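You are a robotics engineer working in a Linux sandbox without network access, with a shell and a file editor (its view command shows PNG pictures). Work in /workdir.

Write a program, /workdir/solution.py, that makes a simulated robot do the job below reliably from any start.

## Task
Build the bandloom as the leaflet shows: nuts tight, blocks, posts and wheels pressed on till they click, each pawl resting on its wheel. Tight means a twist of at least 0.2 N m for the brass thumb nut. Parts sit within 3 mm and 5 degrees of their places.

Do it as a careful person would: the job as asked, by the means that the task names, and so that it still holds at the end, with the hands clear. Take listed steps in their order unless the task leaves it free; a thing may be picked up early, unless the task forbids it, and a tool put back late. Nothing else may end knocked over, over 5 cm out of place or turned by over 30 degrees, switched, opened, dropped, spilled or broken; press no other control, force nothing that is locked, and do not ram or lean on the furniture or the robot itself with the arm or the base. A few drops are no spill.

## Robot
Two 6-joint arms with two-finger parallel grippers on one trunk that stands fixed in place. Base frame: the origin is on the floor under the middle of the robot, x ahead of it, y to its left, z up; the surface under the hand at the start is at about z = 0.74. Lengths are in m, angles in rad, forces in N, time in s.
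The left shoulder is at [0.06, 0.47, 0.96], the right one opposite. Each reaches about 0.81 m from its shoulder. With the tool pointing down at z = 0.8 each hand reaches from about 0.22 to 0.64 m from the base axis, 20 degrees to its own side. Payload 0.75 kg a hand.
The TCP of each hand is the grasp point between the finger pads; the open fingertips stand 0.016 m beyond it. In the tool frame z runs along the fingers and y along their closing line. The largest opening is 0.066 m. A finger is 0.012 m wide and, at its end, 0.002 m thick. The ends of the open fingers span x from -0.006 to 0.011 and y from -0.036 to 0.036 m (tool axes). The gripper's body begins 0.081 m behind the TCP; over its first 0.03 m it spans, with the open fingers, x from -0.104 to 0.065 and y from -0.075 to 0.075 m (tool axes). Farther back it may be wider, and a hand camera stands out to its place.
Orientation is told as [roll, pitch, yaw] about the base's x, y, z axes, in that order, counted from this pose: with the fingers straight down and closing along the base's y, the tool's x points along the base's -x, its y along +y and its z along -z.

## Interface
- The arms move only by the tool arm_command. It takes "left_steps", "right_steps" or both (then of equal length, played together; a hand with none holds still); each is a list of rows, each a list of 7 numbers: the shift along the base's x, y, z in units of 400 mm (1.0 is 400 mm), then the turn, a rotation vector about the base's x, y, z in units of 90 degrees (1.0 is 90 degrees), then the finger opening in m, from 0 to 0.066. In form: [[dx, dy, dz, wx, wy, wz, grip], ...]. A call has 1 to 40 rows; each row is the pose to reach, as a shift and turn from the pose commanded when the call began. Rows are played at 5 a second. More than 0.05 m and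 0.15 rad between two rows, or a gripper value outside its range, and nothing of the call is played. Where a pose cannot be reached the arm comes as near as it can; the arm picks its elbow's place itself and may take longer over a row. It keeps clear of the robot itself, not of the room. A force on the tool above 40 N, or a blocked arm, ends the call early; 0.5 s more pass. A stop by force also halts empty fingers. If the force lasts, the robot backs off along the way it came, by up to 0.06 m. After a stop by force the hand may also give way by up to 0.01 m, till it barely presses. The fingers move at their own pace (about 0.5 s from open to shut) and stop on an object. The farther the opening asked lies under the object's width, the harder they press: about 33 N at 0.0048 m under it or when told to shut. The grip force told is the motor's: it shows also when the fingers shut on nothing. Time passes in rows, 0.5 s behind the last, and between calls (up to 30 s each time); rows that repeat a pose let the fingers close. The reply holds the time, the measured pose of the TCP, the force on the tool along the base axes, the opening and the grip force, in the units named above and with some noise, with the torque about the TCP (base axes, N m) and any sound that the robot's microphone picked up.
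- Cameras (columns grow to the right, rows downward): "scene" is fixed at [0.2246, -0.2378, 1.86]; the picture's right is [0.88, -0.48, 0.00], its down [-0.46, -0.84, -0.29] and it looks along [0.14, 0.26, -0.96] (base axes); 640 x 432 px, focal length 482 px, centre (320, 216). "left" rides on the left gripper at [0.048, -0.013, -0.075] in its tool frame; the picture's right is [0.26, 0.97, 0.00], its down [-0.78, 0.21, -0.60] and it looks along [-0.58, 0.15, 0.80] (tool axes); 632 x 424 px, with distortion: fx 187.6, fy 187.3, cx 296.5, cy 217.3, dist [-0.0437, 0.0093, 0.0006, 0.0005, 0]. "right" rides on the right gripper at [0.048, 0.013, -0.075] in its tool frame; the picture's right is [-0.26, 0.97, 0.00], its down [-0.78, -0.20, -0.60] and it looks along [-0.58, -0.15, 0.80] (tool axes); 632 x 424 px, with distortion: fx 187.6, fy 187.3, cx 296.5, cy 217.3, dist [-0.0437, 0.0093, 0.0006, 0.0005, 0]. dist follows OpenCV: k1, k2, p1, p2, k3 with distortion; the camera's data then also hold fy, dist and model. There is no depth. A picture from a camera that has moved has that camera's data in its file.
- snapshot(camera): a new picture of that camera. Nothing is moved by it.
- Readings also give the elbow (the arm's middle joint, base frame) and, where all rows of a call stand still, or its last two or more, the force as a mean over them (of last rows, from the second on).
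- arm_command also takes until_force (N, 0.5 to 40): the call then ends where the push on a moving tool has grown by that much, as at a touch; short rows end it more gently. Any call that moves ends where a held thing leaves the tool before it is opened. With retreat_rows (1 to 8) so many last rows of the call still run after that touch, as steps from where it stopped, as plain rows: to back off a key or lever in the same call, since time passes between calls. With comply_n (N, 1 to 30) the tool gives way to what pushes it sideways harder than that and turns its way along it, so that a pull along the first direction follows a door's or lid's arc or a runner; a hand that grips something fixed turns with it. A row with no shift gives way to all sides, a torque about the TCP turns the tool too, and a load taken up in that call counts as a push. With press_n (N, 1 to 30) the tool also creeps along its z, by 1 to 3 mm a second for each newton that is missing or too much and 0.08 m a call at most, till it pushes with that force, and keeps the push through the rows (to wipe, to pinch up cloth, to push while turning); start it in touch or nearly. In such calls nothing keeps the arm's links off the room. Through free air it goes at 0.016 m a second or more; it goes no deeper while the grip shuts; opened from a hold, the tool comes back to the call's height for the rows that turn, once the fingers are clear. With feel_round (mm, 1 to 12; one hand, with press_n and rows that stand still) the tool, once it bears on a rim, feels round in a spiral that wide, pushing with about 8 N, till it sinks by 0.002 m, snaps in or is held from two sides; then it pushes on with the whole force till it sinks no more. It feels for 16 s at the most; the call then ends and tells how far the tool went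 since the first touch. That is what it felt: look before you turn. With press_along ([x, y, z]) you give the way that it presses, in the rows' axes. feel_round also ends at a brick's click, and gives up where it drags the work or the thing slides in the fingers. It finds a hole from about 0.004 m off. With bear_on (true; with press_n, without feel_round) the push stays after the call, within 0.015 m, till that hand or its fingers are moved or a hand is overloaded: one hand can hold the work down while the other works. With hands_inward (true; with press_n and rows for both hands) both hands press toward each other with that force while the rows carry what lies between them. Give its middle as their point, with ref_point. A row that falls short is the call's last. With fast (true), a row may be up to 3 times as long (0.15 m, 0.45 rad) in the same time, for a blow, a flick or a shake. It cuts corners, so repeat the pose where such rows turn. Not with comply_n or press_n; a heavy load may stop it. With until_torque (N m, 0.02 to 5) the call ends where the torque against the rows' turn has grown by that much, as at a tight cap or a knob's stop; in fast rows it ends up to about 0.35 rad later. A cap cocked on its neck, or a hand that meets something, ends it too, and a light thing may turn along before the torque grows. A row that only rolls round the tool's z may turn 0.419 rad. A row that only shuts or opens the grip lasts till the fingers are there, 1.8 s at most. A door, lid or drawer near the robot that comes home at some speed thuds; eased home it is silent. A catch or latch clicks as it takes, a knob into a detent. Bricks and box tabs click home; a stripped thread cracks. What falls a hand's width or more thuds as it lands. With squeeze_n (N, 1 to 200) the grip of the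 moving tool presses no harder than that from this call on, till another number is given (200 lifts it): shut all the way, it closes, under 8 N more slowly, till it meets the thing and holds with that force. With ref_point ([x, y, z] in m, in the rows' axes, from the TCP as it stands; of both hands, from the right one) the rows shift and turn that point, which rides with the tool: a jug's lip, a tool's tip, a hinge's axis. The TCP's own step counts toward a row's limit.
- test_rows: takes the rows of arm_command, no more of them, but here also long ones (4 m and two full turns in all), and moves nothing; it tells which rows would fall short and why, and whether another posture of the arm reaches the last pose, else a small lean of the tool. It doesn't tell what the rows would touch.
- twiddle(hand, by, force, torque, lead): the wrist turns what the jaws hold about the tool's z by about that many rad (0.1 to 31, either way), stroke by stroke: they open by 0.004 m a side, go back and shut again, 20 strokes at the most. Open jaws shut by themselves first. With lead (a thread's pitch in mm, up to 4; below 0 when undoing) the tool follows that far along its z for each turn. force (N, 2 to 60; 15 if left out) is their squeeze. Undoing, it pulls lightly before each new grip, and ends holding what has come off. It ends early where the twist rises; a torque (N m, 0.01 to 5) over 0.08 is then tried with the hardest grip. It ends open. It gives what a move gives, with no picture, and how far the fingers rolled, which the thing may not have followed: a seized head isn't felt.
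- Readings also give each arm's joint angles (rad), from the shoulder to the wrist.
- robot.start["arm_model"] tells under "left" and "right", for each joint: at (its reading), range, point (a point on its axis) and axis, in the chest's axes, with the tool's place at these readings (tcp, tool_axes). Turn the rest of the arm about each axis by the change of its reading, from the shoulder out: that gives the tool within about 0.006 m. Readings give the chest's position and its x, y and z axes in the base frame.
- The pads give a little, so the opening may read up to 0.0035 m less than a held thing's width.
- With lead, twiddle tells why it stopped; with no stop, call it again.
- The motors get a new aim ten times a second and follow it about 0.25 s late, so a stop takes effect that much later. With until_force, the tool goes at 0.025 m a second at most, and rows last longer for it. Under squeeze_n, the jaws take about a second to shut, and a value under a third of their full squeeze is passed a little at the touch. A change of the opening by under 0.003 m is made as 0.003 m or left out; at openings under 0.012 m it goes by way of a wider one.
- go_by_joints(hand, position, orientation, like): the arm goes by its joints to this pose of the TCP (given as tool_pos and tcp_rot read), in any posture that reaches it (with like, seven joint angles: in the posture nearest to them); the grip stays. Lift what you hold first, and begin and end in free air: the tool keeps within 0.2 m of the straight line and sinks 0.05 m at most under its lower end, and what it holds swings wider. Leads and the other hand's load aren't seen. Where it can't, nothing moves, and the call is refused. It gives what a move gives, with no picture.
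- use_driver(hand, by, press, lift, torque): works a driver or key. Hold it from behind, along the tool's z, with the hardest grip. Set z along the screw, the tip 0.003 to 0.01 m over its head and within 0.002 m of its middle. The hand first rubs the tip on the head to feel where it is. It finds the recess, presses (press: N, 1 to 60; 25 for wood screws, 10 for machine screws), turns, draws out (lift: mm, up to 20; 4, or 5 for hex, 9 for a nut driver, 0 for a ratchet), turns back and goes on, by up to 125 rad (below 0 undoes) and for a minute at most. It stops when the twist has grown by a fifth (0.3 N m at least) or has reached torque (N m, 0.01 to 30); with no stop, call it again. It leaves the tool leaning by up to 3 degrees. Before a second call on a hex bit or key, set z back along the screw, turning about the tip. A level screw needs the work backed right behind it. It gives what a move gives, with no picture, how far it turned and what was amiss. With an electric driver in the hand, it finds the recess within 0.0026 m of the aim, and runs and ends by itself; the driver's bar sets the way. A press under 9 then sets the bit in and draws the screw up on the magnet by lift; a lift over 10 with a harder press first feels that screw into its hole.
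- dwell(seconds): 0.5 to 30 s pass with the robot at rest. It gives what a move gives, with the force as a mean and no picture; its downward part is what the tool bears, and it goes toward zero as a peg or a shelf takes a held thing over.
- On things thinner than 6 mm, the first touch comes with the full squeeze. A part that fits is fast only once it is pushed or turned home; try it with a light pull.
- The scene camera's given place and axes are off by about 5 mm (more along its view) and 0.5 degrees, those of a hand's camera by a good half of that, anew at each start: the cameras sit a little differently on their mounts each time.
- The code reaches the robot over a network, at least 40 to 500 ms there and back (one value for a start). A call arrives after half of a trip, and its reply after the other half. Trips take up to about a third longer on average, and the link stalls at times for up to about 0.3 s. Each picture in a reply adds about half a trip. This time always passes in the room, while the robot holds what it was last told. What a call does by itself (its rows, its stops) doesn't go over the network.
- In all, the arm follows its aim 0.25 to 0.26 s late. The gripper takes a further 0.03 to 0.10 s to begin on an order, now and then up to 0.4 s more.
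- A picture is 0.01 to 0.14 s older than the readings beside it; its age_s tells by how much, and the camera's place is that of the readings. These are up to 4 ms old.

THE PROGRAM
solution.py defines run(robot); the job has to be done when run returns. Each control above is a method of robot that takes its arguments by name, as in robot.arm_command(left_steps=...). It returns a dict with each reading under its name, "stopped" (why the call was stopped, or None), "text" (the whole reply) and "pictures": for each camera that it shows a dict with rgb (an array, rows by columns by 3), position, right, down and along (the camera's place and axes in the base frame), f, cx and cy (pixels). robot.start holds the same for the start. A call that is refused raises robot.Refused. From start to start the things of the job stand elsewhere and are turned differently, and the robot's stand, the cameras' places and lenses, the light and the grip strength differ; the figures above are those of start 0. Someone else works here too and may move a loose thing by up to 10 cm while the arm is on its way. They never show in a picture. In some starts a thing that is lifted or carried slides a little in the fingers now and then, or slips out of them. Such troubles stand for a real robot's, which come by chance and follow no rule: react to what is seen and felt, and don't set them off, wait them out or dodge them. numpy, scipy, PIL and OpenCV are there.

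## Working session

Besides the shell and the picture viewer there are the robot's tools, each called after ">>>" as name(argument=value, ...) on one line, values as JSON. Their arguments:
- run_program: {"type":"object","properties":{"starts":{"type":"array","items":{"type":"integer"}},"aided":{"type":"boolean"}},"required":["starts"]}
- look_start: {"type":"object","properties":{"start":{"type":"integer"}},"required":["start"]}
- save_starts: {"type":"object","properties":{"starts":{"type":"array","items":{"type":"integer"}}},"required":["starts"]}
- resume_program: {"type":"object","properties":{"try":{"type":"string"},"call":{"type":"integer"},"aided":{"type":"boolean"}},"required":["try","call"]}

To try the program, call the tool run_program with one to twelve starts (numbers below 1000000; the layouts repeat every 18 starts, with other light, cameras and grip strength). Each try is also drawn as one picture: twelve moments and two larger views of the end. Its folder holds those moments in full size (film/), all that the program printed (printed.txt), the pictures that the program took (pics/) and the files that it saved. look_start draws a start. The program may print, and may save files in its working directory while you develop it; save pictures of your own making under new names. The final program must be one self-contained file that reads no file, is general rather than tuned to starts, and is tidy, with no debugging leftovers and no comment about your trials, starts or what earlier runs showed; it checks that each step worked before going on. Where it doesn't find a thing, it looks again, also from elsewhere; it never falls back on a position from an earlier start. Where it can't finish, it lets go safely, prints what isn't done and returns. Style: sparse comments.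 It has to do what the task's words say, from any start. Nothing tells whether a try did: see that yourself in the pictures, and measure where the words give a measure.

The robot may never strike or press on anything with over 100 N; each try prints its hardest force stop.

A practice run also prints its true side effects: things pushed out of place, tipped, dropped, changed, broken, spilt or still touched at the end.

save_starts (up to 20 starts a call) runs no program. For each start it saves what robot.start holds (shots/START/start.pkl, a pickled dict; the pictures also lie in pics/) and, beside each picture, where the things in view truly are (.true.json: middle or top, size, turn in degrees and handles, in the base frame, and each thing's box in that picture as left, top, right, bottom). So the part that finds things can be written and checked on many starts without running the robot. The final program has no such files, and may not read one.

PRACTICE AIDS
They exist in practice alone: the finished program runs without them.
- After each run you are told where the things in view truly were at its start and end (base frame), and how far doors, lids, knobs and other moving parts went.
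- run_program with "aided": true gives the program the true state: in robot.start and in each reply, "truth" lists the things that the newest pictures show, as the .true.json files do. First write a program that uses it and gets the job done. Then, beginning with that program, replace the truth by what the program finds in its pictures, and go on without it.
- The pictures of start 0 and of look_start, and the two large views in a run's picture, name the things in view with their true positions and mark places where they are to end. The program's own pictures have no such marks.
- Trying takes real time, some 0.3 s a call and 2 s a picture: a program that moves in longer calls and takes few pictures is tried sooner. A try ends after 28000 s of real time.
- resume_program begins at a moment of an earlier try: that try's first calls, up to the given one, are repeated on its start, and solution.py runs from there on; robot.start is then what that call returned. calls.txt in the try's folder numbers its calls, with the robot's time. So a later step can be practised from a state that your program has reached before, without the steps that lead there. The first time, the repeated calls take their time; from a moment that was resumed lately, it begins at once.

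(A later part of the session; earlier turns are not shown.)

```bash
cd /workdir && grep -n "studied" src/*.py; cat src/i_eyes.py
```

```text
src/c_see.py:186:    in_hand = lost = studied = False
src/i_eyes.py:328:            option.studied = True
src/j_hands.py:89:        if thing.kind is BLOCK and thing.fit < 0.55 and not thing.studied:


# ---------------------------------------------------------------- moving about and looking

LEANS = [(0, 0, 0)] + [(t * np.cos(a), t * np.sin(a), 0) for t in (0.3, 0.6, 0.85) for a in np.arange(8) * PI / 4]
STANCES = (expm(LEANS)[:, None] @ ROUND[::2, :3, :3] @ DOWN).reshape(-1, 3, 3)
RESTING, HELD = (0.001, 0.001, 0.0004, 0.02, 0.02, 0.04), (0.0015, 0.0003, 0.0012, 0.02, 0.05, 0.02)
NEAR, FAR = np.array([0.24, -0.56]), np.array([0.77, 0.84])


class Mishap(Exception):
    """Something did not go as meant."""


class Stuck(Mishap):
    """No grasp will do."""


class Blocked(Mishap):
    """No route will do."""


class Eyes:
    """The arms with their cameras, and what is known of the table. The mat is the first of the things."""

    def __init__(self, robot):
        self.robot, self.heard = robot, []
        self.arms = [Arm(robot, side, self.heard) for side in ('left', 'right')]
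        self.things, self.loom, self.still, self.duds, self.scene = [], [], [], [], None
        self.rng, self.failures, self.trying, self.shunned = np.random.default_rng(0), 0, None, []

    @property
    def base(self):
        return self.loom[0]

    @property
    def held(self):
        return [arm.held for arm in self.arms if arm.held][:1]

    def other(self, arm):
        return self.arms[arm.sign > 0]

    def loose(self, kind=None):
        return [t for t in self.things if t.kind in ([kind] if kind else KINDS) and t not in self.loom and not t.in_hand]

    def room(self, *without, arm=None, floor=TABLE):
        return Room([t for t in self.things if t not in without and not t.in_hand], self.other(arm).solids() if arm else (), floor)

    def scenery(self):
        return self.things + [Thing(LIMBS[shape], T) for arm in self.arms for shape, T in [(RAIL, arm.tool())] + hand_solids(arm.tool(), arm.gap)[1:]]

    def check(self, arm):
        """After a move: notes where the held part is, and whether it is still there."""
        thing = arm.held
        if thing:
            thing.T = arm.tool() @ arm.hold
            if arm.gap < 0.6 * arm.width or 'left the tool' in str(arm.stopped):
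                thing.T = rested(thing.kind, thing.T, self.things)
                arm.held, arm.load, arm.stopped, thing.in_hand, thing.lost = None, 0.0, 'empty', False, True
                raise Mishap(f'the {thing.kind.name} slipped out')
        if arm.stopped:
            raise Mishap(f'the {arm.side} arm stopped: {arm.stopped}')

    def travel(self, arm, T, grip=None, floor=TABLE, first=False):
        """Takes the tool to T; unless this arm has to go first, the other one makes way if need be."""
        arm.bias, arm.unsure, arm.watching, arm.gap = np.eye(4), True, False, arm.gap if grip is None else grip
        path = route(arm, arm.joints(T), self.room(arm=arm, floor=floor))
        if path is None and not first:
            self.park(self.other(arm), first=True)
            return self.travel(arm, T, grip, floor, True)
        if path is None:
            raise Blocked(f'no way for the {arm.side} arm')
        arm.glide(path, grip=grip)
        self.check(arm)
        if norm((arm.tool() - T)[:3, 3]) > 0.009 and norm(arm.force) < 12:
            log('say', 'ADRIFT', arm.side, mm(diff(arm.tool(), T)))  #dbg
            arm.forget_aim()
            self.line(arm, T)

    def line(self, arm, T, speed=0.01, **how):
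        arm.glide(list(arm.joints(between(arm.tool(), T, np.array([0.5, 1])))), speed, **how)
        self.check(arm)

    def settle(self, arm, T, tolerance=0.0008, tries=3):
        arm.settle(arm.joints(T), tolerance, tries)
        self.check(arm)

    def park(self, arm, floor=TABLE, first=False):
        T = pose(expm(-1.1 * arm.sign * EZ) @ DOWN, (0.18, 0.23 * arm.sign, 1.0))
        if not arm.held and norm(arm.tool()[:3, 3] - T[:3, 3]) > 0.03:
            self.travel(arm, T, None, floor, first)
        if not arm.held and arm.adrift:
            arm.go_by_joints(arm.joints(T))

    def overview(self):
        """A picture from the scene camera."""
        view = View(self.robot.snapshot(camera='scene')['pictures']['scene'])
        view.T = self.scene.T if self.scene else view.T
        view.cover([solid for arm in self.arms for solid in arm.solids()])
        return view

    def tour(self, arm, spots, count, height, seen=None, variety=0.3, face=EZ):
        """Pictures of the spots from so many places, with the hand above the height; `seen` adds up how well each was shown."""
        seen, views = np.zeros(len(spots)) if seen is None else seen, []
        hand = np.concatenate([apply(T, shape.corners) for shape, T in hand_solids(np.eye(4), WIDEST)])
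        R, own = STANCES[self.rng.integers(len(STANCES), size=4000)], spots[np.argsort(-arm.sign * spots[:, 1])[:len(spots) * 3 // 5 + 1]]
        xy = own[self.rng.integers(len(own), size=len(R)), :2] + self.rng.normal(0.06 * face[:2], 0.04, (len(R), 2))
        T = pose(R, np.c_[xy, height + 0.02 - (R[:, 2] @ hand.T).min(1) + self.rng.exponential(0.03, len(R)) * (height < 0.82)])
        T = T[(slack(arm.joints(T)) > 0.08) & (T[:, 0, 3] > 0.24)][:1200]
        shown, rays = arm.shows(T, spots)
        far = np.linalg.norm(rays, axis=2)
        worth = shown * (0.02 - rays @ face).clip(0) / far * (0.2 / far.clip(0.12)) ** 2 * min(1, len(spots) / 100 + 0.2)
        room, q, novelty = self.room(arm=arm), arm.joints(T), np.full(len(T), 1.5)
        self.park(self.other(arm))
        while len(views) < count and novelty.any():
            i = np.argmax((1 - np.exp(-worth)) @ np.exp(-seen) * novelty ** variety + 1e-9 * novelty)
            novelty[i] = 0
            if room.clearance(hand_solids(T[i], WIDEST), 0.025) >= 0.025:
                self.travel(arm, T[i], WIDEST, height)
                views.append(arm.snapshot())
                seen += worth[i] * views[-1].open_to(spots, [t.solid for t in self.loom])
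                novelty = np.minimum(novelty, np.linalg.norm((q - q[i]) * (1, 1, 1, 1, 1.3, 0.5), axis=1))
        self.park(arm, height)
        return views

    def survey(self):
        """Finds the mat and the base, calibrates the arms by them, and finds the parts."""
        for arm in self.arms:
            arm.go_by_joints(arm.joints(pose(expm(-1.1 * arm.sign * EZ) @ DOWN, (0.18, 0.23 * arm.sign, 1.0))))
        scene = self.scene = self.overview()
        mat, plate, leaflet = find_layout([scene])
        self.things = [mat, leaflet]
        spots = apply(mat.T, grid(np.arange(-0.17, 0.18, 0.04), np.arange(-0.43, 0.46, 0.04), [0.005]))
        seen, views = np.zeros(len(spots)), []
        for arm in self.arms:
            own = self.tour(arm, spots, 6, 0.86, seen, 1)
            fit_mount(arm, own)
            align_roughly(arm, [arm.locate(v) for v in own], scene, mat, plate)
            views += own
        mat, plate, _ = find_layout([scene] + [v.arm.locate(v) for v in views])
        for sigmas in ((9, 8, 7, 6, 5, 4), (4, 3, 3, 2, 2, 1.5)):
            calibrate(self.arms, [v.arm.locate(v) for v in views], scene, [mat, plate], [plate], sigmas)
        log('say', 'survey fits %.2f %.2f' % (rate(mat, views, [plate]), rate(plate, views, [])))  #dbg
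        if min(rate(mat, views, [plate]), rate(plate, views, [])) < 0.47:
            raise Mishap('the pictures do not agree on the mat and the base')
        self.loom = [max((Thing(BASE, T) for T in plate.T @ HALF_TURN), key=lambda base: rate(base, views, []))]
        self.things = [mat, leaflet, self.base] + [Thing(kind, mat.T @ T) for kind, T in FITTINGS]
        spots = apply(mat.T, grid(np.arange(-0.21, 0.24, 0.04), np.arange(-0.53, 0.66, 0.04), [0.005]))
        spots = spots[level_at(self.things, spots) < MAT + 0.005]
        seen = np.zeros(len(spots))
        views += self.tour(self.arms[1], spots[spots[:, 1] < mat.T[1, 3] + 0.1], 8, 0.835)
        views += self.tour(self.arms[0], spots[spots[:, 1] > mat.T[1, 3] - 0.1], 5, 0.86)
        for sigmas in ((3, 2, 2, 1.5, 1.2, 1), (3, 2.5, 2, 1.5, 1.5, 1.2)):
            calibrate(self.arms, views, scene, [mat, self.base] + [t for t in self.loose() if t.fit > 0.52], self.things, sigmas)
            for thing, (_, T) in zip(self.things[3:], FITTINGS):
                thing.T = mat.T @ T
            self.things = [t for t in self.things if t.merit > 0.05]
            for thing in self.loose():
                refine(thing, best_views(views + [scene], thing, self.things, 6)[0], self.things)
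            find(KINDS[1:], views + [scene], self.things, NEAR, FAR)
        for thing in self.loose():
            thing.lost = thing.merit < 0.04
        if self.lacking():
            self.search(self.lacking())
        self.still = self.loose()
        log('survey', self, views)  #dbg

    def find_loom(self, view, reach):
        """Seeks the loom within the reach of where it was, and moves it if it fits clearly better elsewhere."""
        def fitted(motion):
            loom = [Thing(t.kind, motion @ t.T) for t in self.loom]
            count, fit = adjust([(view, t) for t in loom[:3]], [loom], spread(FLAT), (4, 3, 2, 2, 1.5, 1.2), others + loom)[2].T
            return count @ fit / (count.sum() + 20), loom

        centre, others = pose(p=self.base.T[:3, 3]), [t for t in self.scenery() if t not in self.loom]
        step = 0.012 if hasattr(view, 'arm') else reach
        motions = (pose(p=box_of(reach, step))[:, None] @ centre @ turn(EZ, np.arange(-7, 8) * reach) @ inv(centre)).reshape(-1, 4, 4)
        shifts = box_of(step / 2, 0.003)
        i, j = best_of(sum(edge_scores(view, t.shape, motions @ t.T, shifts, 3, 80) for t in self.loom[:3]))
        (kept, near), (fit, far) = fitted(np.eye(4)), fitted(moved(motions[i], shifts[j]))
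        loom = far if fit > kept + 0.05 else near
        log('say', '  loom fit %.2f %.2f' % (kept, fit), mm(diff(loom[0].T, self.base.T)))  #dbg
        if hasattr(view, 'arm') or abs(loom[0].T - self.base.T)[:2].max(0) @ (0.15, 0, 0, 1) > 0.004:
            for thing, found in zip(self.loom, loom):
                thing.T = found.T

    def marks(self, views, free=()):
        return [t for t in self.things if t.kind in (SHEET, BASE) or t in free or t.kind in KINDS and not t.in_hand and not t.lost
                and min(norm(t.centre - v.T[:3, 3]) for v in views) < 0.12 + t.shape.radius]

    def align(self, views, *free):
        """Fits the views, the loom and the free things to one another. Returns how well the loom fits."""
        marks = self.marks(views, free)
        prior = spread(*[(0.0015, 0.006)] * len(views), (0.001, 0.001, 0.0002, 0.001, 0.001, 0.005), *[RESTING] * len(free))
        fits = adjust([(v, t) for t in marks for v in views], [[v] for v in views] + [self.loom] + [[t] for t in free], prior,
                      (3, 2.5, 2, 1.5, 1.2, 1), self.scenery())[2].reshape(len(marks), len(views), 2)
        for thing, (count, fit) in zip(marks, np.swapaxes(fits, 1, 2)):
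            thing.fit = count @ fit / (count.sum() + 8)
        log('look', self, views, marks)  #dbg
        count, fit = fits[[t in self.loom[:3] for t in marks]].reshape(-1, 2).T
        log('say', '  loom %d %.2f' % (count.sum(), count @ fit / (count.sum() + 1)))  #dbg
        return (count @ fit + 30) / (count.sum() + 30)

    def watch(self, arm, tools):
        """Takes the idle hand to where it sees the held part from another side, and is clear of the working arm at these poses."""
        idle, shape, n = self.other(arm), arm.held.shape, 15000
        room = Room([t for t in self.things if not t.in_hand], [solid for U in tools for solid in arm.solids(arm.joints(U))])
        P = apply(tools[1] @ arm.hold, self.rng.choice(shape.skin(shape.radius / 5), 40))
        R = expm(self.rng.normal(0, (0.7, 0.7, 0), (n, 3))) @ expm(self.rng.uniform(-PI, PI, (n, 1)) * EZ) @ DOWN
        spots = apply(idle.eye(), unit(self.rng.uniform((-0.8, -0.7, 1), (0.8, 0.7, 1), (n, 3))) * self.rng.uniform(0.11, 0.3, (n, 1)))
        T = pose(R, P.mean(0) - (R @ spots[..., None])[..., 0])
        T = T[(slack(idle.joints(T)) > 0.1) & (T[:, 2, 2] < -0.2) & (T[:, 0, 3] > 0.22)]
        outline = apply(T, np.r_[PALM_POINTS, grid([0], (-0.04, 0.04), (-0.03, 0.016))])
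        gaps = KDTree(room.middles).query(outline, distance_upper_bound=0.05)[0]
        T = T[np.minimum(gaps, outline[..., 2] - MAT).min(1) > 0.036]
        shown, rays = idle.shows(T, P)
        worth = shown * np.sum(np.cross(unit(rays), unit(P - (tools[1] @ arm.eye())[:3, 3])) ** 2, -1) / np.sum(rays ** 2, -1).clip(0.02)
        screens = [t.solid for t in self.loom if overlap(t, arm.held) > -0.15] + arm.solids(arm.joints(tools[1]))[1:-1]
        best = 2.0, None
        for i in np.argsort(-worth.mean(1))[:150]:
            if worth[i].mean() > best[0]:
                hidden = np.any([screen.hides(apply(inv(U), P), apply(inv(U), P[0] - rays[i, 0]), -0.001) for screen, U in screens], 0)
                merit = np.mean(worth[i] * ~hidden)
                if merit > best[0] and room.clearance(hand_solids(T[i], WIDEST) + idle.solids(idle.joints(T[i]))[-2:-1], 0.025) >= 0.025:
                    best = merit, T[i]
        log('say', '  watch', len(T), '%.1f' % best[0], best[1] is not None and (mm(apply(best[1], idle.eye()[:3, 3]) - P.mean(0), 0), 'lean %.2f' % angle(best[1][:3, 2], -EZ)))  #dbg
        if best[1] is not None:
            with contextlib.suppress(Blocked):
                self.travel(idle, best[1], WIDEST, first=True)
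                view = self.picture(idle)
                before = view.T
                idle.watching = orient(view, self.loom, self.scenery()) > 0.42
                idle.bias = view.T @ inv(before)

    def picture(self, arm):
        """A picture from the hand's camera, with what the other arm hides marked in it."""
        view = arm.snapshot()
        view.cover([solid for solid in self.other(arm).solids() if solid[0] in (PALM, FOREARM)])
        return view

    def look(self, arm, *free):
        """Takes pictures, and corrects by them where the hand is, the free things, and the part in the hand."""
        views = [self.picture(a) for a in (arm, self.other(arm)) if a is arm or a.watching]
        before = [t.T for t in views + list(free)]
        if arm.unsure:
            orient(views[0], self.marks(views[:1], free), self.scenery())
            arm.unsure = False
        if self.align(views, *free) < 0.42:
            for t, T in zip(views + list(free), before):
                t.T = T
            self.find_loom(views[0], 0.024)
            self.align(views, *free)
        for view, T in zip(views, before):
            view.arm.bias = view.T @ inv(T) @ view.arm.bias
        for thing in free:
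            sharpen(thing, views, self.scenery(), spread(RESTING))
        if arm.held:
            self.look_in_hand(arm, views)
        return views

    def look_in_hand(self, arm, views):
        """Fits the held part to the views; if they do not bear it out, tries how it may have slid in the fingers."""
        def possible(found):
            return found.shape.distance(apply(inv(found.T) @ tool, [TIP - 0.005 * EZ]))[0] < 0.005 and max(overlap(found, t) for t in self.loom) < 0.004

        thing, tool, scenery, sigmas = arm.held, arm.tool(), self.scenery(), (6, 5, 4, 3, 2, 1.5, 1.2, 1)
        R, T = tool[:3, :3], tool @ arm.hold
        motion = np.block([[R, np.cross(R.T, apply(T, thing.kind.centre) - apply(tool, TIP)).T], [0 * R, R]])
        if thing.kind is HEDDLE:
            # The hand's own camera looks along the heddle and cannot tell where it is held.
            motion[:3] -= 0.8 * np.outer(T[:3, 0], T[:3, 0]) @ motion[:3]
            T = lengthwise(fitted(thing, T, views, scenery, motion @ spread(HELD) @ motion.T), views, [t for t in scenery if t is not thing]) if views[1:] else T
        prior = motion @ spread(HELD) @ motion.T
        found = fitted(thing, T, views, scenery, prior, sigmas)
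        if found.fit < 0.57:
            rolls = (0, -0.2, 0.2) if thing.kind.round or thing.kind is PAWL else (0,)
            # Seen from the gripper alone, a block looks much the same whichever way its tongue points.
            reach, pivot = (39, apply(arm.hold, thing.kind.centre)) if thing.kind is BLOCK and views[1:] else (8, TIP)
            poses = tool @ pose(expm(grid(rolls, np.arange(-reach, reach + 1) * 0.08, [0])), pivot) @ pose(p=-pivot) @ arm.hold
            shifts = grid(np.arange(-5, 6), [0], np.arange(-5, 6)) * 0.0025 @ R.T
            scores = sum(edge_scores(view, thing.shape, poses, shifts, 3, 80) for view in views)
            slid = [fitted(thing, moved(poses[i], shifts[np.argmax(scores[i])]), views, scenery, prior, sigmas) for i in np.argsort(-scores.max(1))[:5]]
            found = fittest([found] + [t for t in slid if t.fit > found.fit + 0.12 / len(views) and possible(t)])
        thing.T, thing.fit = thing.kind.nearest(found.T, T), found.fit
        sharpen(thing, views, scenery, prior)
        log('hold', self, views, diff(inv(tool) @ thing.T, arm.hold), thing.fit)  #dbg
        arm.hold = inv(tool) @ thing.T

    def lacking(self):
        return [kind for kind in KINDS if sum(t.kind is kind for t in self.things) < kind.count]

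    def gather(self, lo, hi, count, height, level=MAT + 0.02, marks=None, face=EZ):
        """About so many pictures of the level between two corners, from the way it faces, each arm taking those on its side."""
        spots, views = grid(*[np.linspace(a, b, int((b - a) / 0.04) + 2) for a, b in zip(lo, hi)], [level]), []
        for arm in self.arms:
            side = (spots[:, 1] - 0.03) * arm.sign
            own = spots[side > -0.08 if hi[1] - lo[1] > 0.15 else np.full(len(side), side.mean() > 0)]
            views += self.tour(arm, own, int(np.ceil(count * len(own) / len(spots))), height, face=face) if len(own) else []
        for view in views:
            orient(view, marks or self.marks([view]), self.things)
        return views

    def search(self, kinds):
        """Looks over the whole table for the lacking parts of these kinds; a doubtful find has to bear a closer look."""
        views = self.gather(NEAR, FAR, 12, MAT + 0.1) + [self.overview()]
        for _ in range(3):
            known = len(self.things)
            find(kinds, views, self.things, NEAR - 0.05, FAR + 0.05, 0.3, self.duds)
            log('say', 'search', [(t.kind.name, t.centre, round(t.merit, 2)) for t in self.things[known:]])  #dbg
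            refuted = [t.centre for t in self.things[known:] if t.merit < 0.04 and not self.refind(t, 1)]
            self.duds = self.duds + refuted * 2 if refuted or self.things[known:] else []
            if not refuted:
                return

    def refind(self, thing, stages=2):
        """Seeks a lost thing where it was, then farther round; till then it stays an obstacle. Tells whether it was found."""
        kind, views, options, others = thing.kind, [], [], [t for t in self.things if t is not thing]
        for reach, count, doubt, level in ((0.02, 4, 0, thing.centre[2]), (0.11, 5, 0.1, MAT + 0.02))[:stages]:
            lo, hi = (np.clip(thing.centre[:2] + sign * (reach + kind.shape.radius / 2), NEAR, FAR) for sign in (-1, 1))
            views += self.gather(lo, hi, count, level + 0.055 + kind.shape.radius / 4, level)
            more, marks = others[:], [t for t in self.marks(views) if t is not thing]
            find([kind], views + [self.overview()], more, lo - 0.05, hi + 0.05, doubt, self.duds)
            options = more[len(others):] + seek_near(thing, views, others, marks, max(0.47 - 0.007 * self.failures, 0.4))
            log('say', 'refind', kind.name, reach, [(t.centre, round(t.fit, 2), round(t.merit, 2)) for t in options])  #dbg
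            if options:
                break
        for option in options:
            option.studied = True
        self.things = others + [fittest(options)] if options else others
        return bool(options)

    def follow_mat(self):
        """If the mat has slid, moves it with all that rests on it."""
        mat = self.things[0]
        found = fitted(mat, mat.T, [self.scene], self.things, spread(FLAT), (6, 4, 3, 2, 1.5, 1.2))
        if found.fit > 0.55 and not alike(SHEET, found.T, mat.T, 0.0018):
            log('say', '  mat slid', mm(diff(found.T, mat.T)))  #dbg
            motion = found.T @ inv(mat.T)
            for thing in [t for t in self.things if not t.in_hand and level_at([mat], t.centre) > TABLE]:
                thing.T = motion @ thing.T

    def take_stock(self):
        """With both hands out of the way, sees what has moved since the last time, and finds whatever is lost."""
        def tones_at(view, P):
            return tones(sample(cv2.blur(view.rgb, (2, 2)), view.project(P))) / (0.14, 0.1, 0.35)

        for arm in sorted(self.arms, key=lambda arm: not arm.watching):
            self.park(arm)
        old, self.scene, before = self.scene, self.overview(), {t: t.T for t in self.still}
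        self.follow_mat()
        self.find_loom(self.scene, 0.04)
        for thing in [t for t in self.loose() if t in before]:
            P, Q = (apply(T, thing.shape.skin(0.004)) for T in (thing.T, before[thing]))
            shown = self.scene.open_to(P, in_front(old, thing, self.things)) & old.open_to(Q)
            if shown.any() and np.mean(abs(tones_at(self.scene, P[shown]) - tones_at(old, Q[shown])).max(1) > 1) > 0.45:
                thing.lost = True
        for thing in [t for t in self.loose() if t.lost and not self.held]:
            log('say', 'lost', thing.kind.name, thing.centre)  #dbg
            if not self.refind(thing):
                self.search([thing.kind])
        self.still = self.loose()
```

>>> run_program(starts=[91,92,94,96,97,98,99,100,101,102])

```text
start 91: the program ran to its end; ended at 3629 s after 1443 calls; force stops 0; side effects: none; picture: runs/058_start91/film.png
truly, at the start (base frame, m): band loom base middle [0.525, 0.2, 0.779], turned -90.0 degrees; eared loom side middle [0.479, 0.647, 0.793], turned -151.0 degrees; plain loom side middle [0.49, 0.475, 0.786], turned 180.0 degrees; notched brace middle [0.555, -0.118, 0.76], turned 0.0 degrees; round warp beam middle [0.554, -0.001, 0.771], turned -90.0 degrees; notched brace middle [0.555, -0.164, 0.76], turned 0.0 degrees; round warp beam middle [0.554, -0.063, 0.771], turned -90.0 degrees; orange pawl middle [0.353, -0.162, 0.755], turned -180.0 degrees; orange pawl middle [0.378, 0.028, 0.755], turned -95.0 degrees; white rigid heddle middle [0.55, 0.397, 0.794], turned -90.0 degrees; yellow weft bobbin middle [0.322, -0.256, 0.767], turned -6.0 degrees; brass thumb nut middle [0.384, 0.411, 0.756], turned -78.0 degrees; brass thumb nut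 middle [0.34, 0.251, 0.756], turned 172.0 degrees; black ratchet wheel middle [0.32, 0.062, 0.763], turned -21.0 degrees; black ratchet wheel middle [0.308, -0.097, 0.761], turned 60.0 degrees; bearing block middle [0.322, 0.169, 0.756], turned -90.0 degrees
truly, at the end (base frame, m): band loom base middle [0.498, 0.221, 0.779], turned -93.0 degrees; eared loom side middle [0.412, 0.226, 0.809], turned -93.0 degrees; plain loom side middle [0.534, 0.219, 0.802], turned 87.0 degrees; notched brace middle [0.48, 0.277, 0.806], turned -3.0 degrees; round warp beam middle [0.464, 0.108, 0.816], turned -93.0 degrees; notched brace middle [0.474, 0.168, 0.806], turned 177.0 degrees; round warp beam middle [0.475, 0.338, 0.816], turned 87.0 degrees; orange pawl middle [0.376, 0.129, 0.844], turned -93.0 degrees; orange pawl middle [0.388, 0.326, 0.844], turned 87.0 degrees; white rigid heddle middle [0.479, 0.222, 0.84], turned -94.0 degrees; yellow weft bobbin middle [0.589, 0.145, 0.792], turned 4.0 degrees; brass thumb nut middle [0.517, 0.22, 0.782], turned -153.0 degrees; brass thumb nut middle [0.437, 0.225, 0.782], turned 44.0 degrees; black ratchet wheel middle [0.365, 0.113, 0.816], turned 87.0 degrees; black ratchet wheel middle [0.377, 0.344, 0.816], turned -93.0 degrees; bearing block middle [0.389, 0.112, 0.839], turned -93.0 degrees
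The bandloom is built.

start 92: the program ran to its end; ended at 4641 s after 1676 calls; force stops 0; side effects: none; picture: runs/058_start92/film.png
truly, at the start (base frame, m): band loom base middle [0.575, 0.15, 0.779], turned -90.0 degrees; eared loom side middle [0.577, 0.576, 0.793], turned -163.0 degrees; plain loom side middle [0.54, 0.425, 0.786], turned -180.0 degrees; notched brace middle [0.605, -0.168, 0.76], turned 0.0 degrees; round warp beam middle [0.604, -0.051, 0.771], turned -90.0 degrees; notched brace middle [0.605, -0.214, 0.76], turned 0.0 degrees; round warp beam middle [0.604, -0.113, 0.771], turned -90.0 degrees; orange pawl middle [0.403, -0.212, 0.755], turned -180.0 degrees; orange pawl middle [0.381, -0.279, 0.755], turned 148.0 degrees; white rigid heddle middle [0.6, 0.347, 0.794], turned -90.0 degrees; yellow weft bobbin middle [0.561, -0.287, 0.776], turned 66.0 degrees; brass thumb nut middle [0.373, 0.28, 0.756], turned -4.0 degrees; brass thumb nut middle [0.355, 0.405, 0.749], turned -13.0 degrees; black ratchet wheel middle [0.381, -0.071, 0.763], turned -173.0 degrees; black ratchet wheel middle [0.48, -0.284, 0.763], turned -112.0 degrees; bearing block middle [0.366, 0.231, 0.756], turned 3.0 degrees
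truly, at the end (base frame, m): band loom base middle [0.475, 0.177, 0.779], turned -93.0 degrees; eared loom side middle [0.389, 0.182, 0.809], turned -93.0 degrees; plain loom side middle [0.512, 0.175, 0.802], turned 87.0 degrees; notched brace middle [0.459, 0.233, 0.806], turned 177.0 degrees; round warp beam middle [0.442, 0.064, 0.816], turned -93.0 degrees; notched brace middle [0.452, 0.123, 0.806], turned 177.0 degrees; round warp beam middle [0.455, 0.294, 0.816], turned 87.0 degrees; orange pawl middle [0.354, 0.085, 0.844], turned -93.0 degrees; orange pawl middle [0.366, 0.282, 0.844], turned 87.0 degrees; white rigid heddle middle [0.455, 0.178, 0.84], turned -94.0 degrees; yellow weft bobbin middle [0.567, 0.102, 0.792], turned 19.0 degrees; brass thumb nut middle [0.495, 0.176, 0.782], turned -65.0 degrees; brass thumb nut middle [0.415, 0.18, 0.782], turned -18.0 degrees; black ratchet wheel middle [0.356, 0.3, 0.816], turned 87.0 degrees; black ratchet wheel middle [0.343, 0.069, 0.816], turned 87.0 degrees; bearing block middle [0.53, 0.059, 0.839], turned 87.0 degrees
The bandloom is built.

start 94: the program ran to its end; ended at 3881 s after 1561 calls; force stops 0; side effects: none; picture: runs/058_start94/film.png
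truly, at the start (base frame, m): band loom base middle [0.525, 0.15, 0.779], turned -90.0 degrees; eared loom side middle [0.535, 0.577, 0.793], turned -14.0 degrees; plain loom side middle [0.49, 0.425, 0.786], turned 180.0 degrees; notched brace middle [0.555, -0.168, 0.76], turned 0.0 degrees; round warp beam middle [0.554, -0.051, 0.771], turned -90.0 degrees; notched brace middle [0.555, -0.214, 0.76], turned 0.0 degrees; round warp beam middle [0.554, -0.113, 0.771], turned -90.0 degrees; orange pawl middle [0.353, -0.212, 0.755], turned 180.0 degrees; orange pawl middle [0.302, -0.058, 0.746], turned 84.0 degrees; white rigid heddle middle [0.55, 0.347, 0.794], turned -90.0 degrees; yellow weft bobbin middle [0.462, -0.258, 0.776], turned -54.0 degrees; brass thumb nut middle [0.329, 0.152, 0.756], turned -16.0 degrees; brass thumb nut middle [0.383, 0.243, 0.756], turned 174.0 degrees; black ratchet wheel middle [0.352, -0.062, 0.763], turned -90.0 degrees; black ratchet wheel middle [0.352, -0.264, 0.763], turned -158.0 degrees; bearing block middle [0.409, -0.306, 0.751], turned 127.0 degrees
truly, at the end (base frame, m): band loom base middle [0.43, 0.171, 0.779], turned -93.0 degrees; eared loom side middle [0.344, 0.176, 0.809], turned -93.0 degrees; plain loom side middle [0.466, 0.169, 0.802], turned 87.0 degrees; notched brace middle [0.413, 0.227, 0.806], turned -3.0 degrees; round warp beam middle [0.396, 0.058, 0.816], turned -93.0 degrees; notched brace middle [0.407, 0.117, 0.806], turned -3.0 degrees; round warp beam middle [0.409, 0.288, 0.816], turned 86.0 degrees; orange pawl middle [0.319, 0.276, 0.844], turned 87.0 degrees; orange pawl middle [0.308, 0.079, 0.844], turned -93.0 degrees; white rigid heddle middle [0.41, 0.172, 0.84], turned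 -94.0 degrees; yellow weft bobbin middle [0.521, 0.096, 0.792], turned -159.0 degrees; brass thumb nut middle [0.37, 0.175, 0.782], turned 140.0 degrees; brass thumb nut middle [0.45, 0.17, 0.782], turned 75.0 degrees; black ratchet wheel middle [0.297, 0.063, 0.816], turned -93.0 degrees; black ratchet wheel middle [0.311, 0.294, 0.816], turned -94.0 degrees; bearing block middle [0.322, 0.062, 0.839], turned 87.0 degrees
The bandloom is built.

start 96: the program ran to its end; ended at 3552 s after 1510 calls; force stops 0; side effects: none; picture: runs/058_start96/film.png
truly, at the start (base frame, m): band loom base middle [0.526, 0.198, 0.779], turned -90.0 degrees; eared loom side middle [0.428, 0.659, 0.791], turned -18.0 degrees; plain loom side middle [0.488, 0.473, 0.786], turned -180.0 degrees; notched brace middle [0.557, -0.12, 0.76], turned 0.0 degrees; round warp beam middle [0.556, -0.003, 0.771], turned -90.0 degrees; notched brace middle [0.558, -0.166, 0.76], turned 0.0 degrees; round warp beam middle [0.556, -0.065, 0.771], turned -90.0 degrees; orange pawl middle [0.356, -0.165, 0.755], turned -180.0 degrees; orange pawl middle [0.31, -0.081, 0.753], turned -132.0 degrees; white rigid heddle middle [0.549, 0.395, 0.794], turned -90.0 degrees; yellow weft bobbin middle [0.398, -0.092, 0.776], turned 123.0 degrees; brass thumb nut middle [0.344, 0.394, 0.756], turned -90.0 degrees; brass thumb nut middle [0.401, 0.394, 0.756], turned -90.0 degrees; black ratchet wheel middle [0.342, 0.263, 0.763], turned -113.0 degrees; black ratchet wheel middle [0.341, 0.069, 0.763], turned -7.0 degrees; bearing block middle [0.35, -0.028, 0.756], turned 26.0 degrees
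truly, at the end (base frame, m): band loom base middle [0.458, 0.211, 0.779], turned -91.0 degrees; eared loom side middle [0.372, 0.212, 0.809], turned -91.0 degrees; plain loom side middle [0.494, 0.21, 0.802], turned 89.0 degrees; notched brace middle [0.437, 0.155, 0.806], turned -1.0 degrees; round warp beam middle [0.429, 0.096, 0.816], turned -91.0 degrees; notched brace middle [0.439, 0.265, 0.806], turned -1.0 degrees; round warp beam middle [0.433, 0.326, 0.816], turned 89.0 degrees; orange pawl middle [0.343, 0.311, 0.844], turned 89.0 degrees; orange pawl middle [0.34, 0.114, 0.844], turned -91.0 degrees; white rigid heddle middle [0.437, 0.211, 0.84], turned -91.0 degrees; yellow weft bobbin middle [0.552, 0.139, 0.792], turned -144.0 degrees; brass thumb nut middle [0.477, 0.21, 0.782], turned 179.0 degrees; brass thumb nut middle [0.397, 0.212, 0.782], turned 46.0 degrees; black ratchet wheel middle [0.333, 0.328, 0.816], turned 89.0 degrees; black ratchet wheel middle [0.33, 0.098, 0.816], turned 89.0 degrees; bearing block middle [0.358, 0.327, 0.839], turned -90.0 degrees
The bandloom is built.

start 97: the program did not end by itself; ended at 348 s after 99 calls; force stops 0; side effects: none; picture: runs/058_start97/film.png
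truly, at the start (base frame, m): band loom base middle [0.525, 0.2, 0.779], turned -90.0 degrees; eared loom side middle [0.539, 0.639, 0.793], turned 16.0 degrees; plain loom side middle [0.49, 0.475, 0.786], turned 180.0 degrees; notched brace middle [0.555, -0.118, 0.76], turned 0.0 degrees; round warp beam middle [0.554, -0.001, 0.771], turned -90.0 degrees; notched brace middle [0.555, -0.164, 0.76], turned 0.0 degrees; round warp beam middle [0.554, -0.063, 0.771], turned -90.0 degrees; orange pawl middle [0.353, -0.162, 0.755], turned -180.0 degrees; orange pawl middle [0.306, -0.231, 0.746], turned -72.0 degrees; white rigid heddle middle [0.55, 0.397, 0.794], turned -90.0 degrees; yellow weft bobbin middle [0.404, -0.272, 0.755], turned -166.0 degrees; brass thumb nut middle [0.344, 0.273, 0.756], turned -89.0 degrees; brass thumb nut middle [0.348, 0.347, 0.756], turned 42.0 degrees; black ratchet wheel middle [0.365, 0.032, 0.763], turned -143.0 degrees; black ratchet wheel middle [0.35, 0.173, 0.763], turned 53.0 degrees; bearing block middle [0.358, -0.075, 0.756], turned 27.0 degrees
truly, at the end (base frame, m): band loom base middle [0.526, 0.2, 0.779], turned -90.0 degrees; eared loom side middle [0.539, 0.639, 0.793], turned 16.0 degrees; plain loom side middle [0.49, 0.475, 0.786], turned 180.0 degrees; notched brace middle [0.555, -0.118, 0.76], turned 0.0 degrees; round warp beam middle [0.554, -0.001, 0.771], turned -90.0 degrees; notched brace middle [0.555, -0.164, 0.76], turned 0.0 degrees; round warp beam middle [0.554, -0.063, 0.771], turned -90.0 degrees; orange pawl middle [0.353, -0.162, 0.755], turned -180.0 degrees; orange pawl middle [0.306, -0.231, 0.746], turned -72.0 degrees; white rigid heddle middle [0.55, 0.397, 0.794], turned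 -90.0 degrees; yellow weft bobbin middle [0.404, -0.272, 0.755], turned -166.0 degrees; brass thumb nut middle [0.344, 0.273, 0.756], turned -89.0 degrees; brass thumb nut middle [0.348, 0.347, 0.756], turned 42.0 degrees; black ratchet wheel middle [0.365, 0.032, 0.763], turned -143.0 degrees; black ratchet wheel middle [0.367, 0.116, 0.763], turned 56.0 degrees; bearing block middle [0.358, -0.075, 0.756], turned 27.0 degrees

start 98: the program ran to its end; ended at 3336 s after 1387 calls; force stops 0; side effects: none; picture: runs/058_start98/film.png
truly, at the start (base frame, m): band loom base middle [0.526, 0.2, 0.779], turned -90.0 degrees; eared loom side middle [0.434, 0.667, 0.792], turned -48.0 degrees; plain loom side middle [0.49, 0.475, 0.786], turned 180.0 degrees; notched brace middle [0.555, -0.118, 0.76], turned 0.0 degrees; round warp beam middle [0.554, -0.001, 0.771], turned -90.0 degrees; notched brace middle [0.555, -0.164, 0.76], turned 0.0 degrees; round warp beam middle [0.554, -0.063, 0.771], turned -90.0 degrees; orange pawl middle [0.353, -0.162, 0.755], turned -180.0 degrees; orange pawl middle [0.419, -0.234, 0.755], turned 14.0 degrees; white rigid heddle middle [0.55, 0.397, 0.794], turned -90.0 degrees; yellow weft bobbin middle [0.478, -0.216, 0.776], turned -90.0 degrees; brass thumb nut middle [0.333, 0.262, 0.756], turned -147.0 degrees; brass thumb nut middle [0.305, 0.2, 0.749], turned -46.0 degrees; black ratchet wheel middle [0.308, 0.009, 0.761], turned 40.0 degrees; black ratchet wheel middle [0.303, -0.107, 0.76], turned 97.0 degrees; bearing block middle [0.343, -0.202, 0.756], turned 102.0 degrees
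truly, at the end (base frame, m): band loom base middle [0.492, 0.217, 0.779], turned -93.0 degrees; eared loom side middle [0.406, 0.222, 0.809], turned -93.0 degrees; plain loom side middle [0.528, 0.215, 0.802], turned 87.0 degrees; notched brace middle [0.474, 0.273, 0.806], turned -3.0 degrees; round warp beam middle [0.472, 0.333, 0.816], turned -94.0 degrees; notched brace middle [0.468, 0.163, 0.806], turned 177.0 degrees; round warp beam middle [0.458, 0.103, 0.816], turned -93.0 degrees; orange pawl middle [0.37, 0.125, 0.844], turned -93.0 degrees; orange pawl middle [0.38, 0.323, 0.844], turned 86.0 degrees; white rigid heddle middle [0.472, 0.218, 0.84], turned -93.0 degrees; yellow weft bobbin middle [0.583, 0.141, 0.792], turned -43.0 degrees; brass thumb nut middle [0.432, 0.221, 0.782], turned -40.0 degrees; brass thumb nut middle [0.511, 0.216, 0.782], turned -154.0 degrees; black ratchet wheel middle [0.373, 0.34, 0.816], turned -94.0 degrees; black ratchet wheel middle [0.359, 0.11, 0.816], turned 87.0 degrees; bearing block middle [0.547, 0.098, 0.839], turned 87.0 degrees
The bandloom is built.

start 99: the program ran to its end; ended at 3425 s after 1445 calls; force stops 0; side effects: none; picture: runs/058_start99/film.png
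truly, at the start (base frame, m): band loom base middle [0.5, 0.104, 0.779], turned 3.0 degrees; eared loom side middle [0.44, 0.602, 0.792], turned -158.0 degrees; plain loom side middle [0.49, 0.425, 0.786], turned -180.0 degrees; notched brace middle [0.555, -0.168, 0.76], turned 0.0 degrees; round warp beam middle [0.554, -0.051, 0.771], turned -90.0 degrees; notched brace middle [0.555, -0.214, 0.76], turned 0.0 degrees; round warp beam middle [0.554, -0.113, 0.771], turned -90.0 degrees; orange pawl middle [0.353, -0.212, 0.755], turned -180.0 degrees; orange pawl middle [0.371, -0.278, 0.755], turned 125.0 degrees; white rigid heddle middle [0.55, 0.347, 0.794], turned -90.0 degrees; yellow weft bobbin middle [0.464, -0.309, 0.767], turned -117.0 degrees; brass thumb nut middle [0.329, 0.276, 0.756], turned 153.0 degrees; brass thumb nut middle [0.443, 0.289, 0.756], turned 79.0 degrees; black ratchet wheel middle [0.352, -0.062, 0.763], turned -90.0 degrees; black ratchet wheel middle [0.327, -0.148, 0.763], turned 20.0 degrees; bearing block middle [0.418, -0.05, 0.766], turned -90.0 degrees
truly, at the end (base frame, m): band loom base middle [0.481, 0.194, 0.779], turned -6.0 degrees; eared loom side middle [0.473, 0.108, 0.809], turned -6.0 degrees; plain loom side middle [0.485, 0.23, 0.802], turned 174.0 degrees; notched brace middle [0.425, 0.179, 0.806], turned -96.0 degrees; round warp beam middle [0.593, 0.156, 0.816], turned 174.0 degrees; notched brace middle [0.534, 0.168, 0.806], turned 84.0 degrees; round warp beam middle [0.365, 0.178, 0.816], turned -6.0 degrees; orange pawl middle [0.371, 0.088, 0.844], turned 174.0 degrees; orange pawl middle [0.568, 0.068, 0.844], turned -6.0 degrees; white rigid heddle middle [0.479, 0.173, 0.84], turned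 -6.0 degrees; yellow weft bobbin middle [0.56, 0.282, 0.792], turned -133.0 degrees; brass thumb nut middle [0.475, 0.134, 0.782], turned -144.0 degrees; brass thumb nut middle [0.483, 0.214, 0.782], turned 36.0 degrees; black ratchet wheel middle [0.355, 0.079, 0.816], turned 174.0 degrees; black ratchet wheel middle [0.583, 0.057, 0.816], turned -6.0 degrees; bearing block middle [0.373, 0.267, 0.839], turned -8.0 degrees
The bandloom is built.

start 100: the program ran to its end; ended at 3542 s after 1537 calls; force stops 0; side effects: none; picture: runs/058_start100/film.png
truly, at the start (base frame, m): band loom base middle [0.526, 0.2, 0.779], turned -90.0 degrees; eared loom side middle [0.49, 0.589, 0.793], turned 180.0 degrees; plain loom side middle [0.49, 0.475, 0.786], turned 180.0 degrees; notched brace middle [0.555, -0.118, 0.76], turned 0.0 degrees; round warp beam middle [0.554, -0.001, 0.771], turned -90.0 degrees; notched brace middle [0.575, -0.164, 0.76], turned -171.0 degrees; round warp beam middle [0.554, -0.063, 0.771], turned -90.0 degrees; orange pawl middle [0.353, -0.162, 0.755], turned -180.0 degrees; orange pawl middle [0.634, -0.258, 0.746], turned -4.0 degrees; white rigid heddle middle [0.55, 0.397, 0.794], turned -90.0 degrees; yellow weft bobbin middle [0.478, -0.216, 0.776], turned -90.0 degrees; brass thumb nut middle [0.332, 0.316, 0.756], turned -59.0 degrees; brass thumb nut middle [0.393, 0.384, 0.756], turned 0.0 degrees; black ratchet wheel middle [0.306, -0.072, 0.761], turned -23.0 degrees; black ratchet wheel middle [0.323, 0.067, 0.763], turned -164.0 degrees; bearing block middle [0.309, 0.188, 0.753], turned 0.0 degrees
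truly, at the end (base frame, m): band loom base middle [0.48, 0.22, 0.779], turned -94.0 degrees; eared loom side middle [0.394, 0.226, 0.809], turned -94.0 degrees; plain loom side middle [0.516, 0.217, 0.802], turned 86.0 degrees; notched brace middle [0.463, 0.276, 0.806], turned -4.0 degrees; round warp beam middle [0.445, 0.107, 0.816], turned -94.0 degrees; notched brace middle [0.455, 0.167, 0.806], turned 176.0 degrees; round warp beam middle [0.461, 0.336, 0.816], turned 86.0 degrees; orange pawl middle [0.371, 0.326, 0.844], turned 86.0 degrees; orange pawl middle [0.358, 0.129, 0.844], turned -94.0 degrees; white rigid heddle middle [0.46, 0.221, 0.84], turned -94.0 degrees; yellow weft bobbin middle [0.572, 0.144, 0.792], turned -147.0 degrees; brass thumb nut middle [0.42, 0.224, 0.782], turned -19.0 degrees; brass thumb nut middle [0.5, 0.218, 0.782], turned -74.0 degrees; black ratchet wheel middle [0.362, 0.344, 0.816], turned -94.0 degrees; black ratchet wheel middle [0.346, 0.114, 0.816], turned -94.0 degrees; bearing block middle [0.37, 0.112, 0.839], turned -95.0 degrees
The bandloom is built.

start 101: the program ran to its end; ended at 3803 s after 1597 calls; force stops 0; side effects: none; picture: runs/058_start101/film.png
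truly, at the start (base frame, m): band loom base middle [0.525, 0.1, 0.779], turned -90.0 degrees; eared loom side middle [0.466, 0.51, 0.793], turned 163.0 degrees; plain loom side middle [0.49, 0.375, 0.786], turned 180.0 degrees; notched brace middle [0.555, -0.218, 0.76], turned 0.0 degrees; round warp beam middle [0.554, -0.101, 0.771], turned -90.0 degrees; notched brace middle [0.555, -0.264, 0.76], turned 0.0 degrees; round warp beam middle [0.554, -0.163, 0.771], turned -90.0 degrees; orange pawl middle [0.353, -0.262, 0.755], turned -180.0 degrees; orange pawl middle [0.301, -0.096, 0.746], turned 110.0 degrees; white rigid heddle middle [0.55, 0.297, 0.794], turned -90.0 degrees; yellow weft bobbin middle [0.503, -0.36, 0.767], turned -66.0 degrees; brass thumb nut middle [0.319, 0.272, 0.756], turned 158.0 degrees; brass thumb nut middle [0.383, 0.256, 0.756], turned -173.0 degrees; black ratchet wheel middle [0.341, 0.104, 0.763], turned -134.0 degrees; black ratchet wheel middle [0.324, -0.204, 0.763], turned -65.0 degrees; bearing block middle [0.363, -0.095, 0.756], turned -17.0 degrees
truly, at the end (base frame, m): band loom base middle [0.439, 0.106, 0.779], turned -89.0 degrees; eared loom side middle [0.352, 0.105, 0.809], turned -89.0 degrees; plain loom side middle [0.475, 0.107, 0.802], turned 91.0 degrees; notched brace middle [0.418, 0.161, 0.806], turned 1.0 degrees; round warp beam middle [0.413, -0.009, 0.816], turned -89.0 degrees; notched brace middle [0.419, 0.051, 0.806], turned 1.0 degrees; round warp beam middle [0.41, 0.221, 0.816], turned -89.0 degrees; orange pawl middle [0.322, 0.203, 0.844], turned 91.0 degrees; orange pawl middle [0.323, 0.005, 0.844], turned -89.0 degrees; white rigid heddle middle [0.42, 0.106, 0.84], turned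 91.0 degrees; yellow weft bobbin middle [0.535, 0.037, 0.792], turned 84.0 degrees; brass thumb nut middle [0.458, 0.107, 0.782], turned 57.0 degrees; brass thumb nut middle [0.378, 0.106, 0.782], turned 43.0 degrees; black ratchet wheel middle [0.311, 0.22, 0.816], turned -89.0 degrees; black ratchet wheel middle [0.314, -0.01, 0.816], turned 91.0 degrees; bearing block middle [0.335, 0.22, 0.839], turned 92.0 degrees
The bandloom is built.

start 102: the program ran to its end; ended at 3911 s after 1655 calls; force stops 0; side effects: none; picture: runs/058_start102/film.png
truly, at the start (base frame, m): band loom base middle [0.527, 0.187, 0.779], turned -90.0 degrees; eared loom side middle [0.539, 0.654, 0.791], turned -25.0 degrees; plain loom side middle [0.491, 0.462, 0.786], turned -180.0 degrees; notched brace middle [0.557, -0.131, 0.76], turned 0.0 degrees; round warp beam middle [0.556, -0.014, 0.771], turned -90.0 degrees; notched brace middle [0.557, -0.177, 0.76], turned 0.0 degrees; round warp beam middle [0.556, -0.076, 0.771], turned -90.0 degrees; orange pawl middle [0.355, -0.175, 0.755], turned -180.0 degrees; orange pawl middle [0.355, -0.225, 0.755], turned -180.0 degrees; white rigid heddle middle [0.551, 0.384, 0.794], turned -90.0 degrees; yellow weft bobbin middle [0.419, -0.043, 0.776], turned 117.0 degrees; brass thumb nut middle [0.303, 0.344, 0.752], turned -82.0 degrees; brass thumb nut middle [0.343, 0.269, 0.756], turned -172.0 degrees; black ratchet wheel middle [0.337, -0.021, 0.763], turned -23.0 degrees; black ratchet wheel middle [0.31, -0.101, 0.761], turned -118.0 degrees; bearing block middle [0.332, 0.038, 0.756], turned 30.0 degrees
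truly, at the end (base frame, m): band loom base middle [0.467, 0.195, 0.779], turned -100.0 degrees; eared loom side middle [0.382, 0.211, 0.809], turned -100.0 degrees; plain loom side middle [0.503, 0.189, 0.802], turned 80.0 degrees; notched brace middle [0.456, 0.253, 0.806], turned -10.0 degrees; round warp beam middle [0.42, 0.087, 0.816], turned -100.0 degrees; notched brace middle [0.437, 0.145, 0.806], turned 170.0 degrees; round warp beam middle [0.458, 0.314, 0.816], turned 80.0 degrees; orange pawl middle [0.37, 0.313, 0.844], turned 80.0 degrees; orange pawl middle [0.333, 0.119, 0.844], turned -100.0 degrees; white rigid heddle middle [0.448, 0.199, 0.84], turned -100.0 degrees; yellow weft bobbin middle [0.548, 0.109, 0.792], turned -163.0 degrees; brass thumb nut middle [0.407, 0.206, 0.782], turned -146.0 degrees; brass thumb nut middle [0.486, 0.192, 0.782], turned -83.0 degrees; black ratchet wheel middle [0.322, 0.105, 0.816], turned -154.0 degrees; black ratchet wheel middle [0.361, 0.331, 0.816], turned -100.0 degrees; bearing block middle [0.547, 0.298, 0.839], turned -100.0 degrees
The bandloom is built.
```

```bash
cd /workdir; ls runs/058_start97; cat runs/058_start97/printed.txt; tail -15 runs/058_start97/calls.txt; ls runs/058_start97/pics | tail -5; ls -la --time-style=full-iso runs/058_start97/pics | tail -5; ls -la --time-style=full-iso runs/058_start97; free -m
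```

```text
calls.txt
film
film.png
pics
printed.txt
solution.py
85 298.1 s arm_command
86 298.2 s snapshot
87 307.1 s arm_command
88 308.3 s arm_command
89 308.3 s snapshot
90 317.1 s arm_command
91 321.5 s arm_command
92 321.6 s snapshot
93 329.6 s arm_command
94 335.5 s arm_command
95 335.6 s snapshot
96 342.8 s arm_command
97 342.8 s snapshot
98 346.0 s arm_command
99 347.8 s snapshot
122_right.png
124_right.json
124_right.png
126_scene.json
126_scene.png
-rw-r--r-- 1 agent agent 401111 1970-01-01 00:00:00.000000000 +0000 122_right.png
-rw-r--r-- 1 agent agent    274 1970-01-01 00:00:00.000000000 +0000 124_right.json
-rw-r--r-- 1 agent agent 413961 1970-01-01 00:00:00.000000000 +0000 124_right.png
-rw-r--r-- 1 agent agent    197 1970-01-01 00:00:00.000000000 +0000 126_scene.json
-rw-r--r-- 1 agent agent 487016 1970-01-01 00:00:00.000000000 +0000 126_scene.png
total 1792
drwxr-xr-x   4 agent agent    4096 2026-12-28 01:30:24.477969587 +0000 .
drwxr-xr-x 153 agent agent    4096 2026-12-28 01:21:58.037948226 +0000 ..
-rw-r--r--   1 agent agent    2107 1970-01-01 00:00:00.000000000 +0000 calls.txt
drwxr-xr-x   2 agent agent    4096 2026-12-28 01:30:24.413969584 +0000 film
-rw-r--r--   1 agent agent 1655516 1970-01-01 00:00:00.000000000 +0000 film.png
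drwxr-xr-x   2 agent agent    4096 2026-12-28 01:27:33.771404909 +0000 pics
-rw-r--r--   1 agent agent       0 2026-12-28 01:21:58.336060397 +0000 printed.txt
-rw-r--r--   1 agent agent  152372 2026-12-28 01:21:58.042768648 +0000 solution.py
               total        used        free      shared  buff/cache   available
Mem:            3984         441        2740          13        1098        3542
Swap:              0           0           0
```

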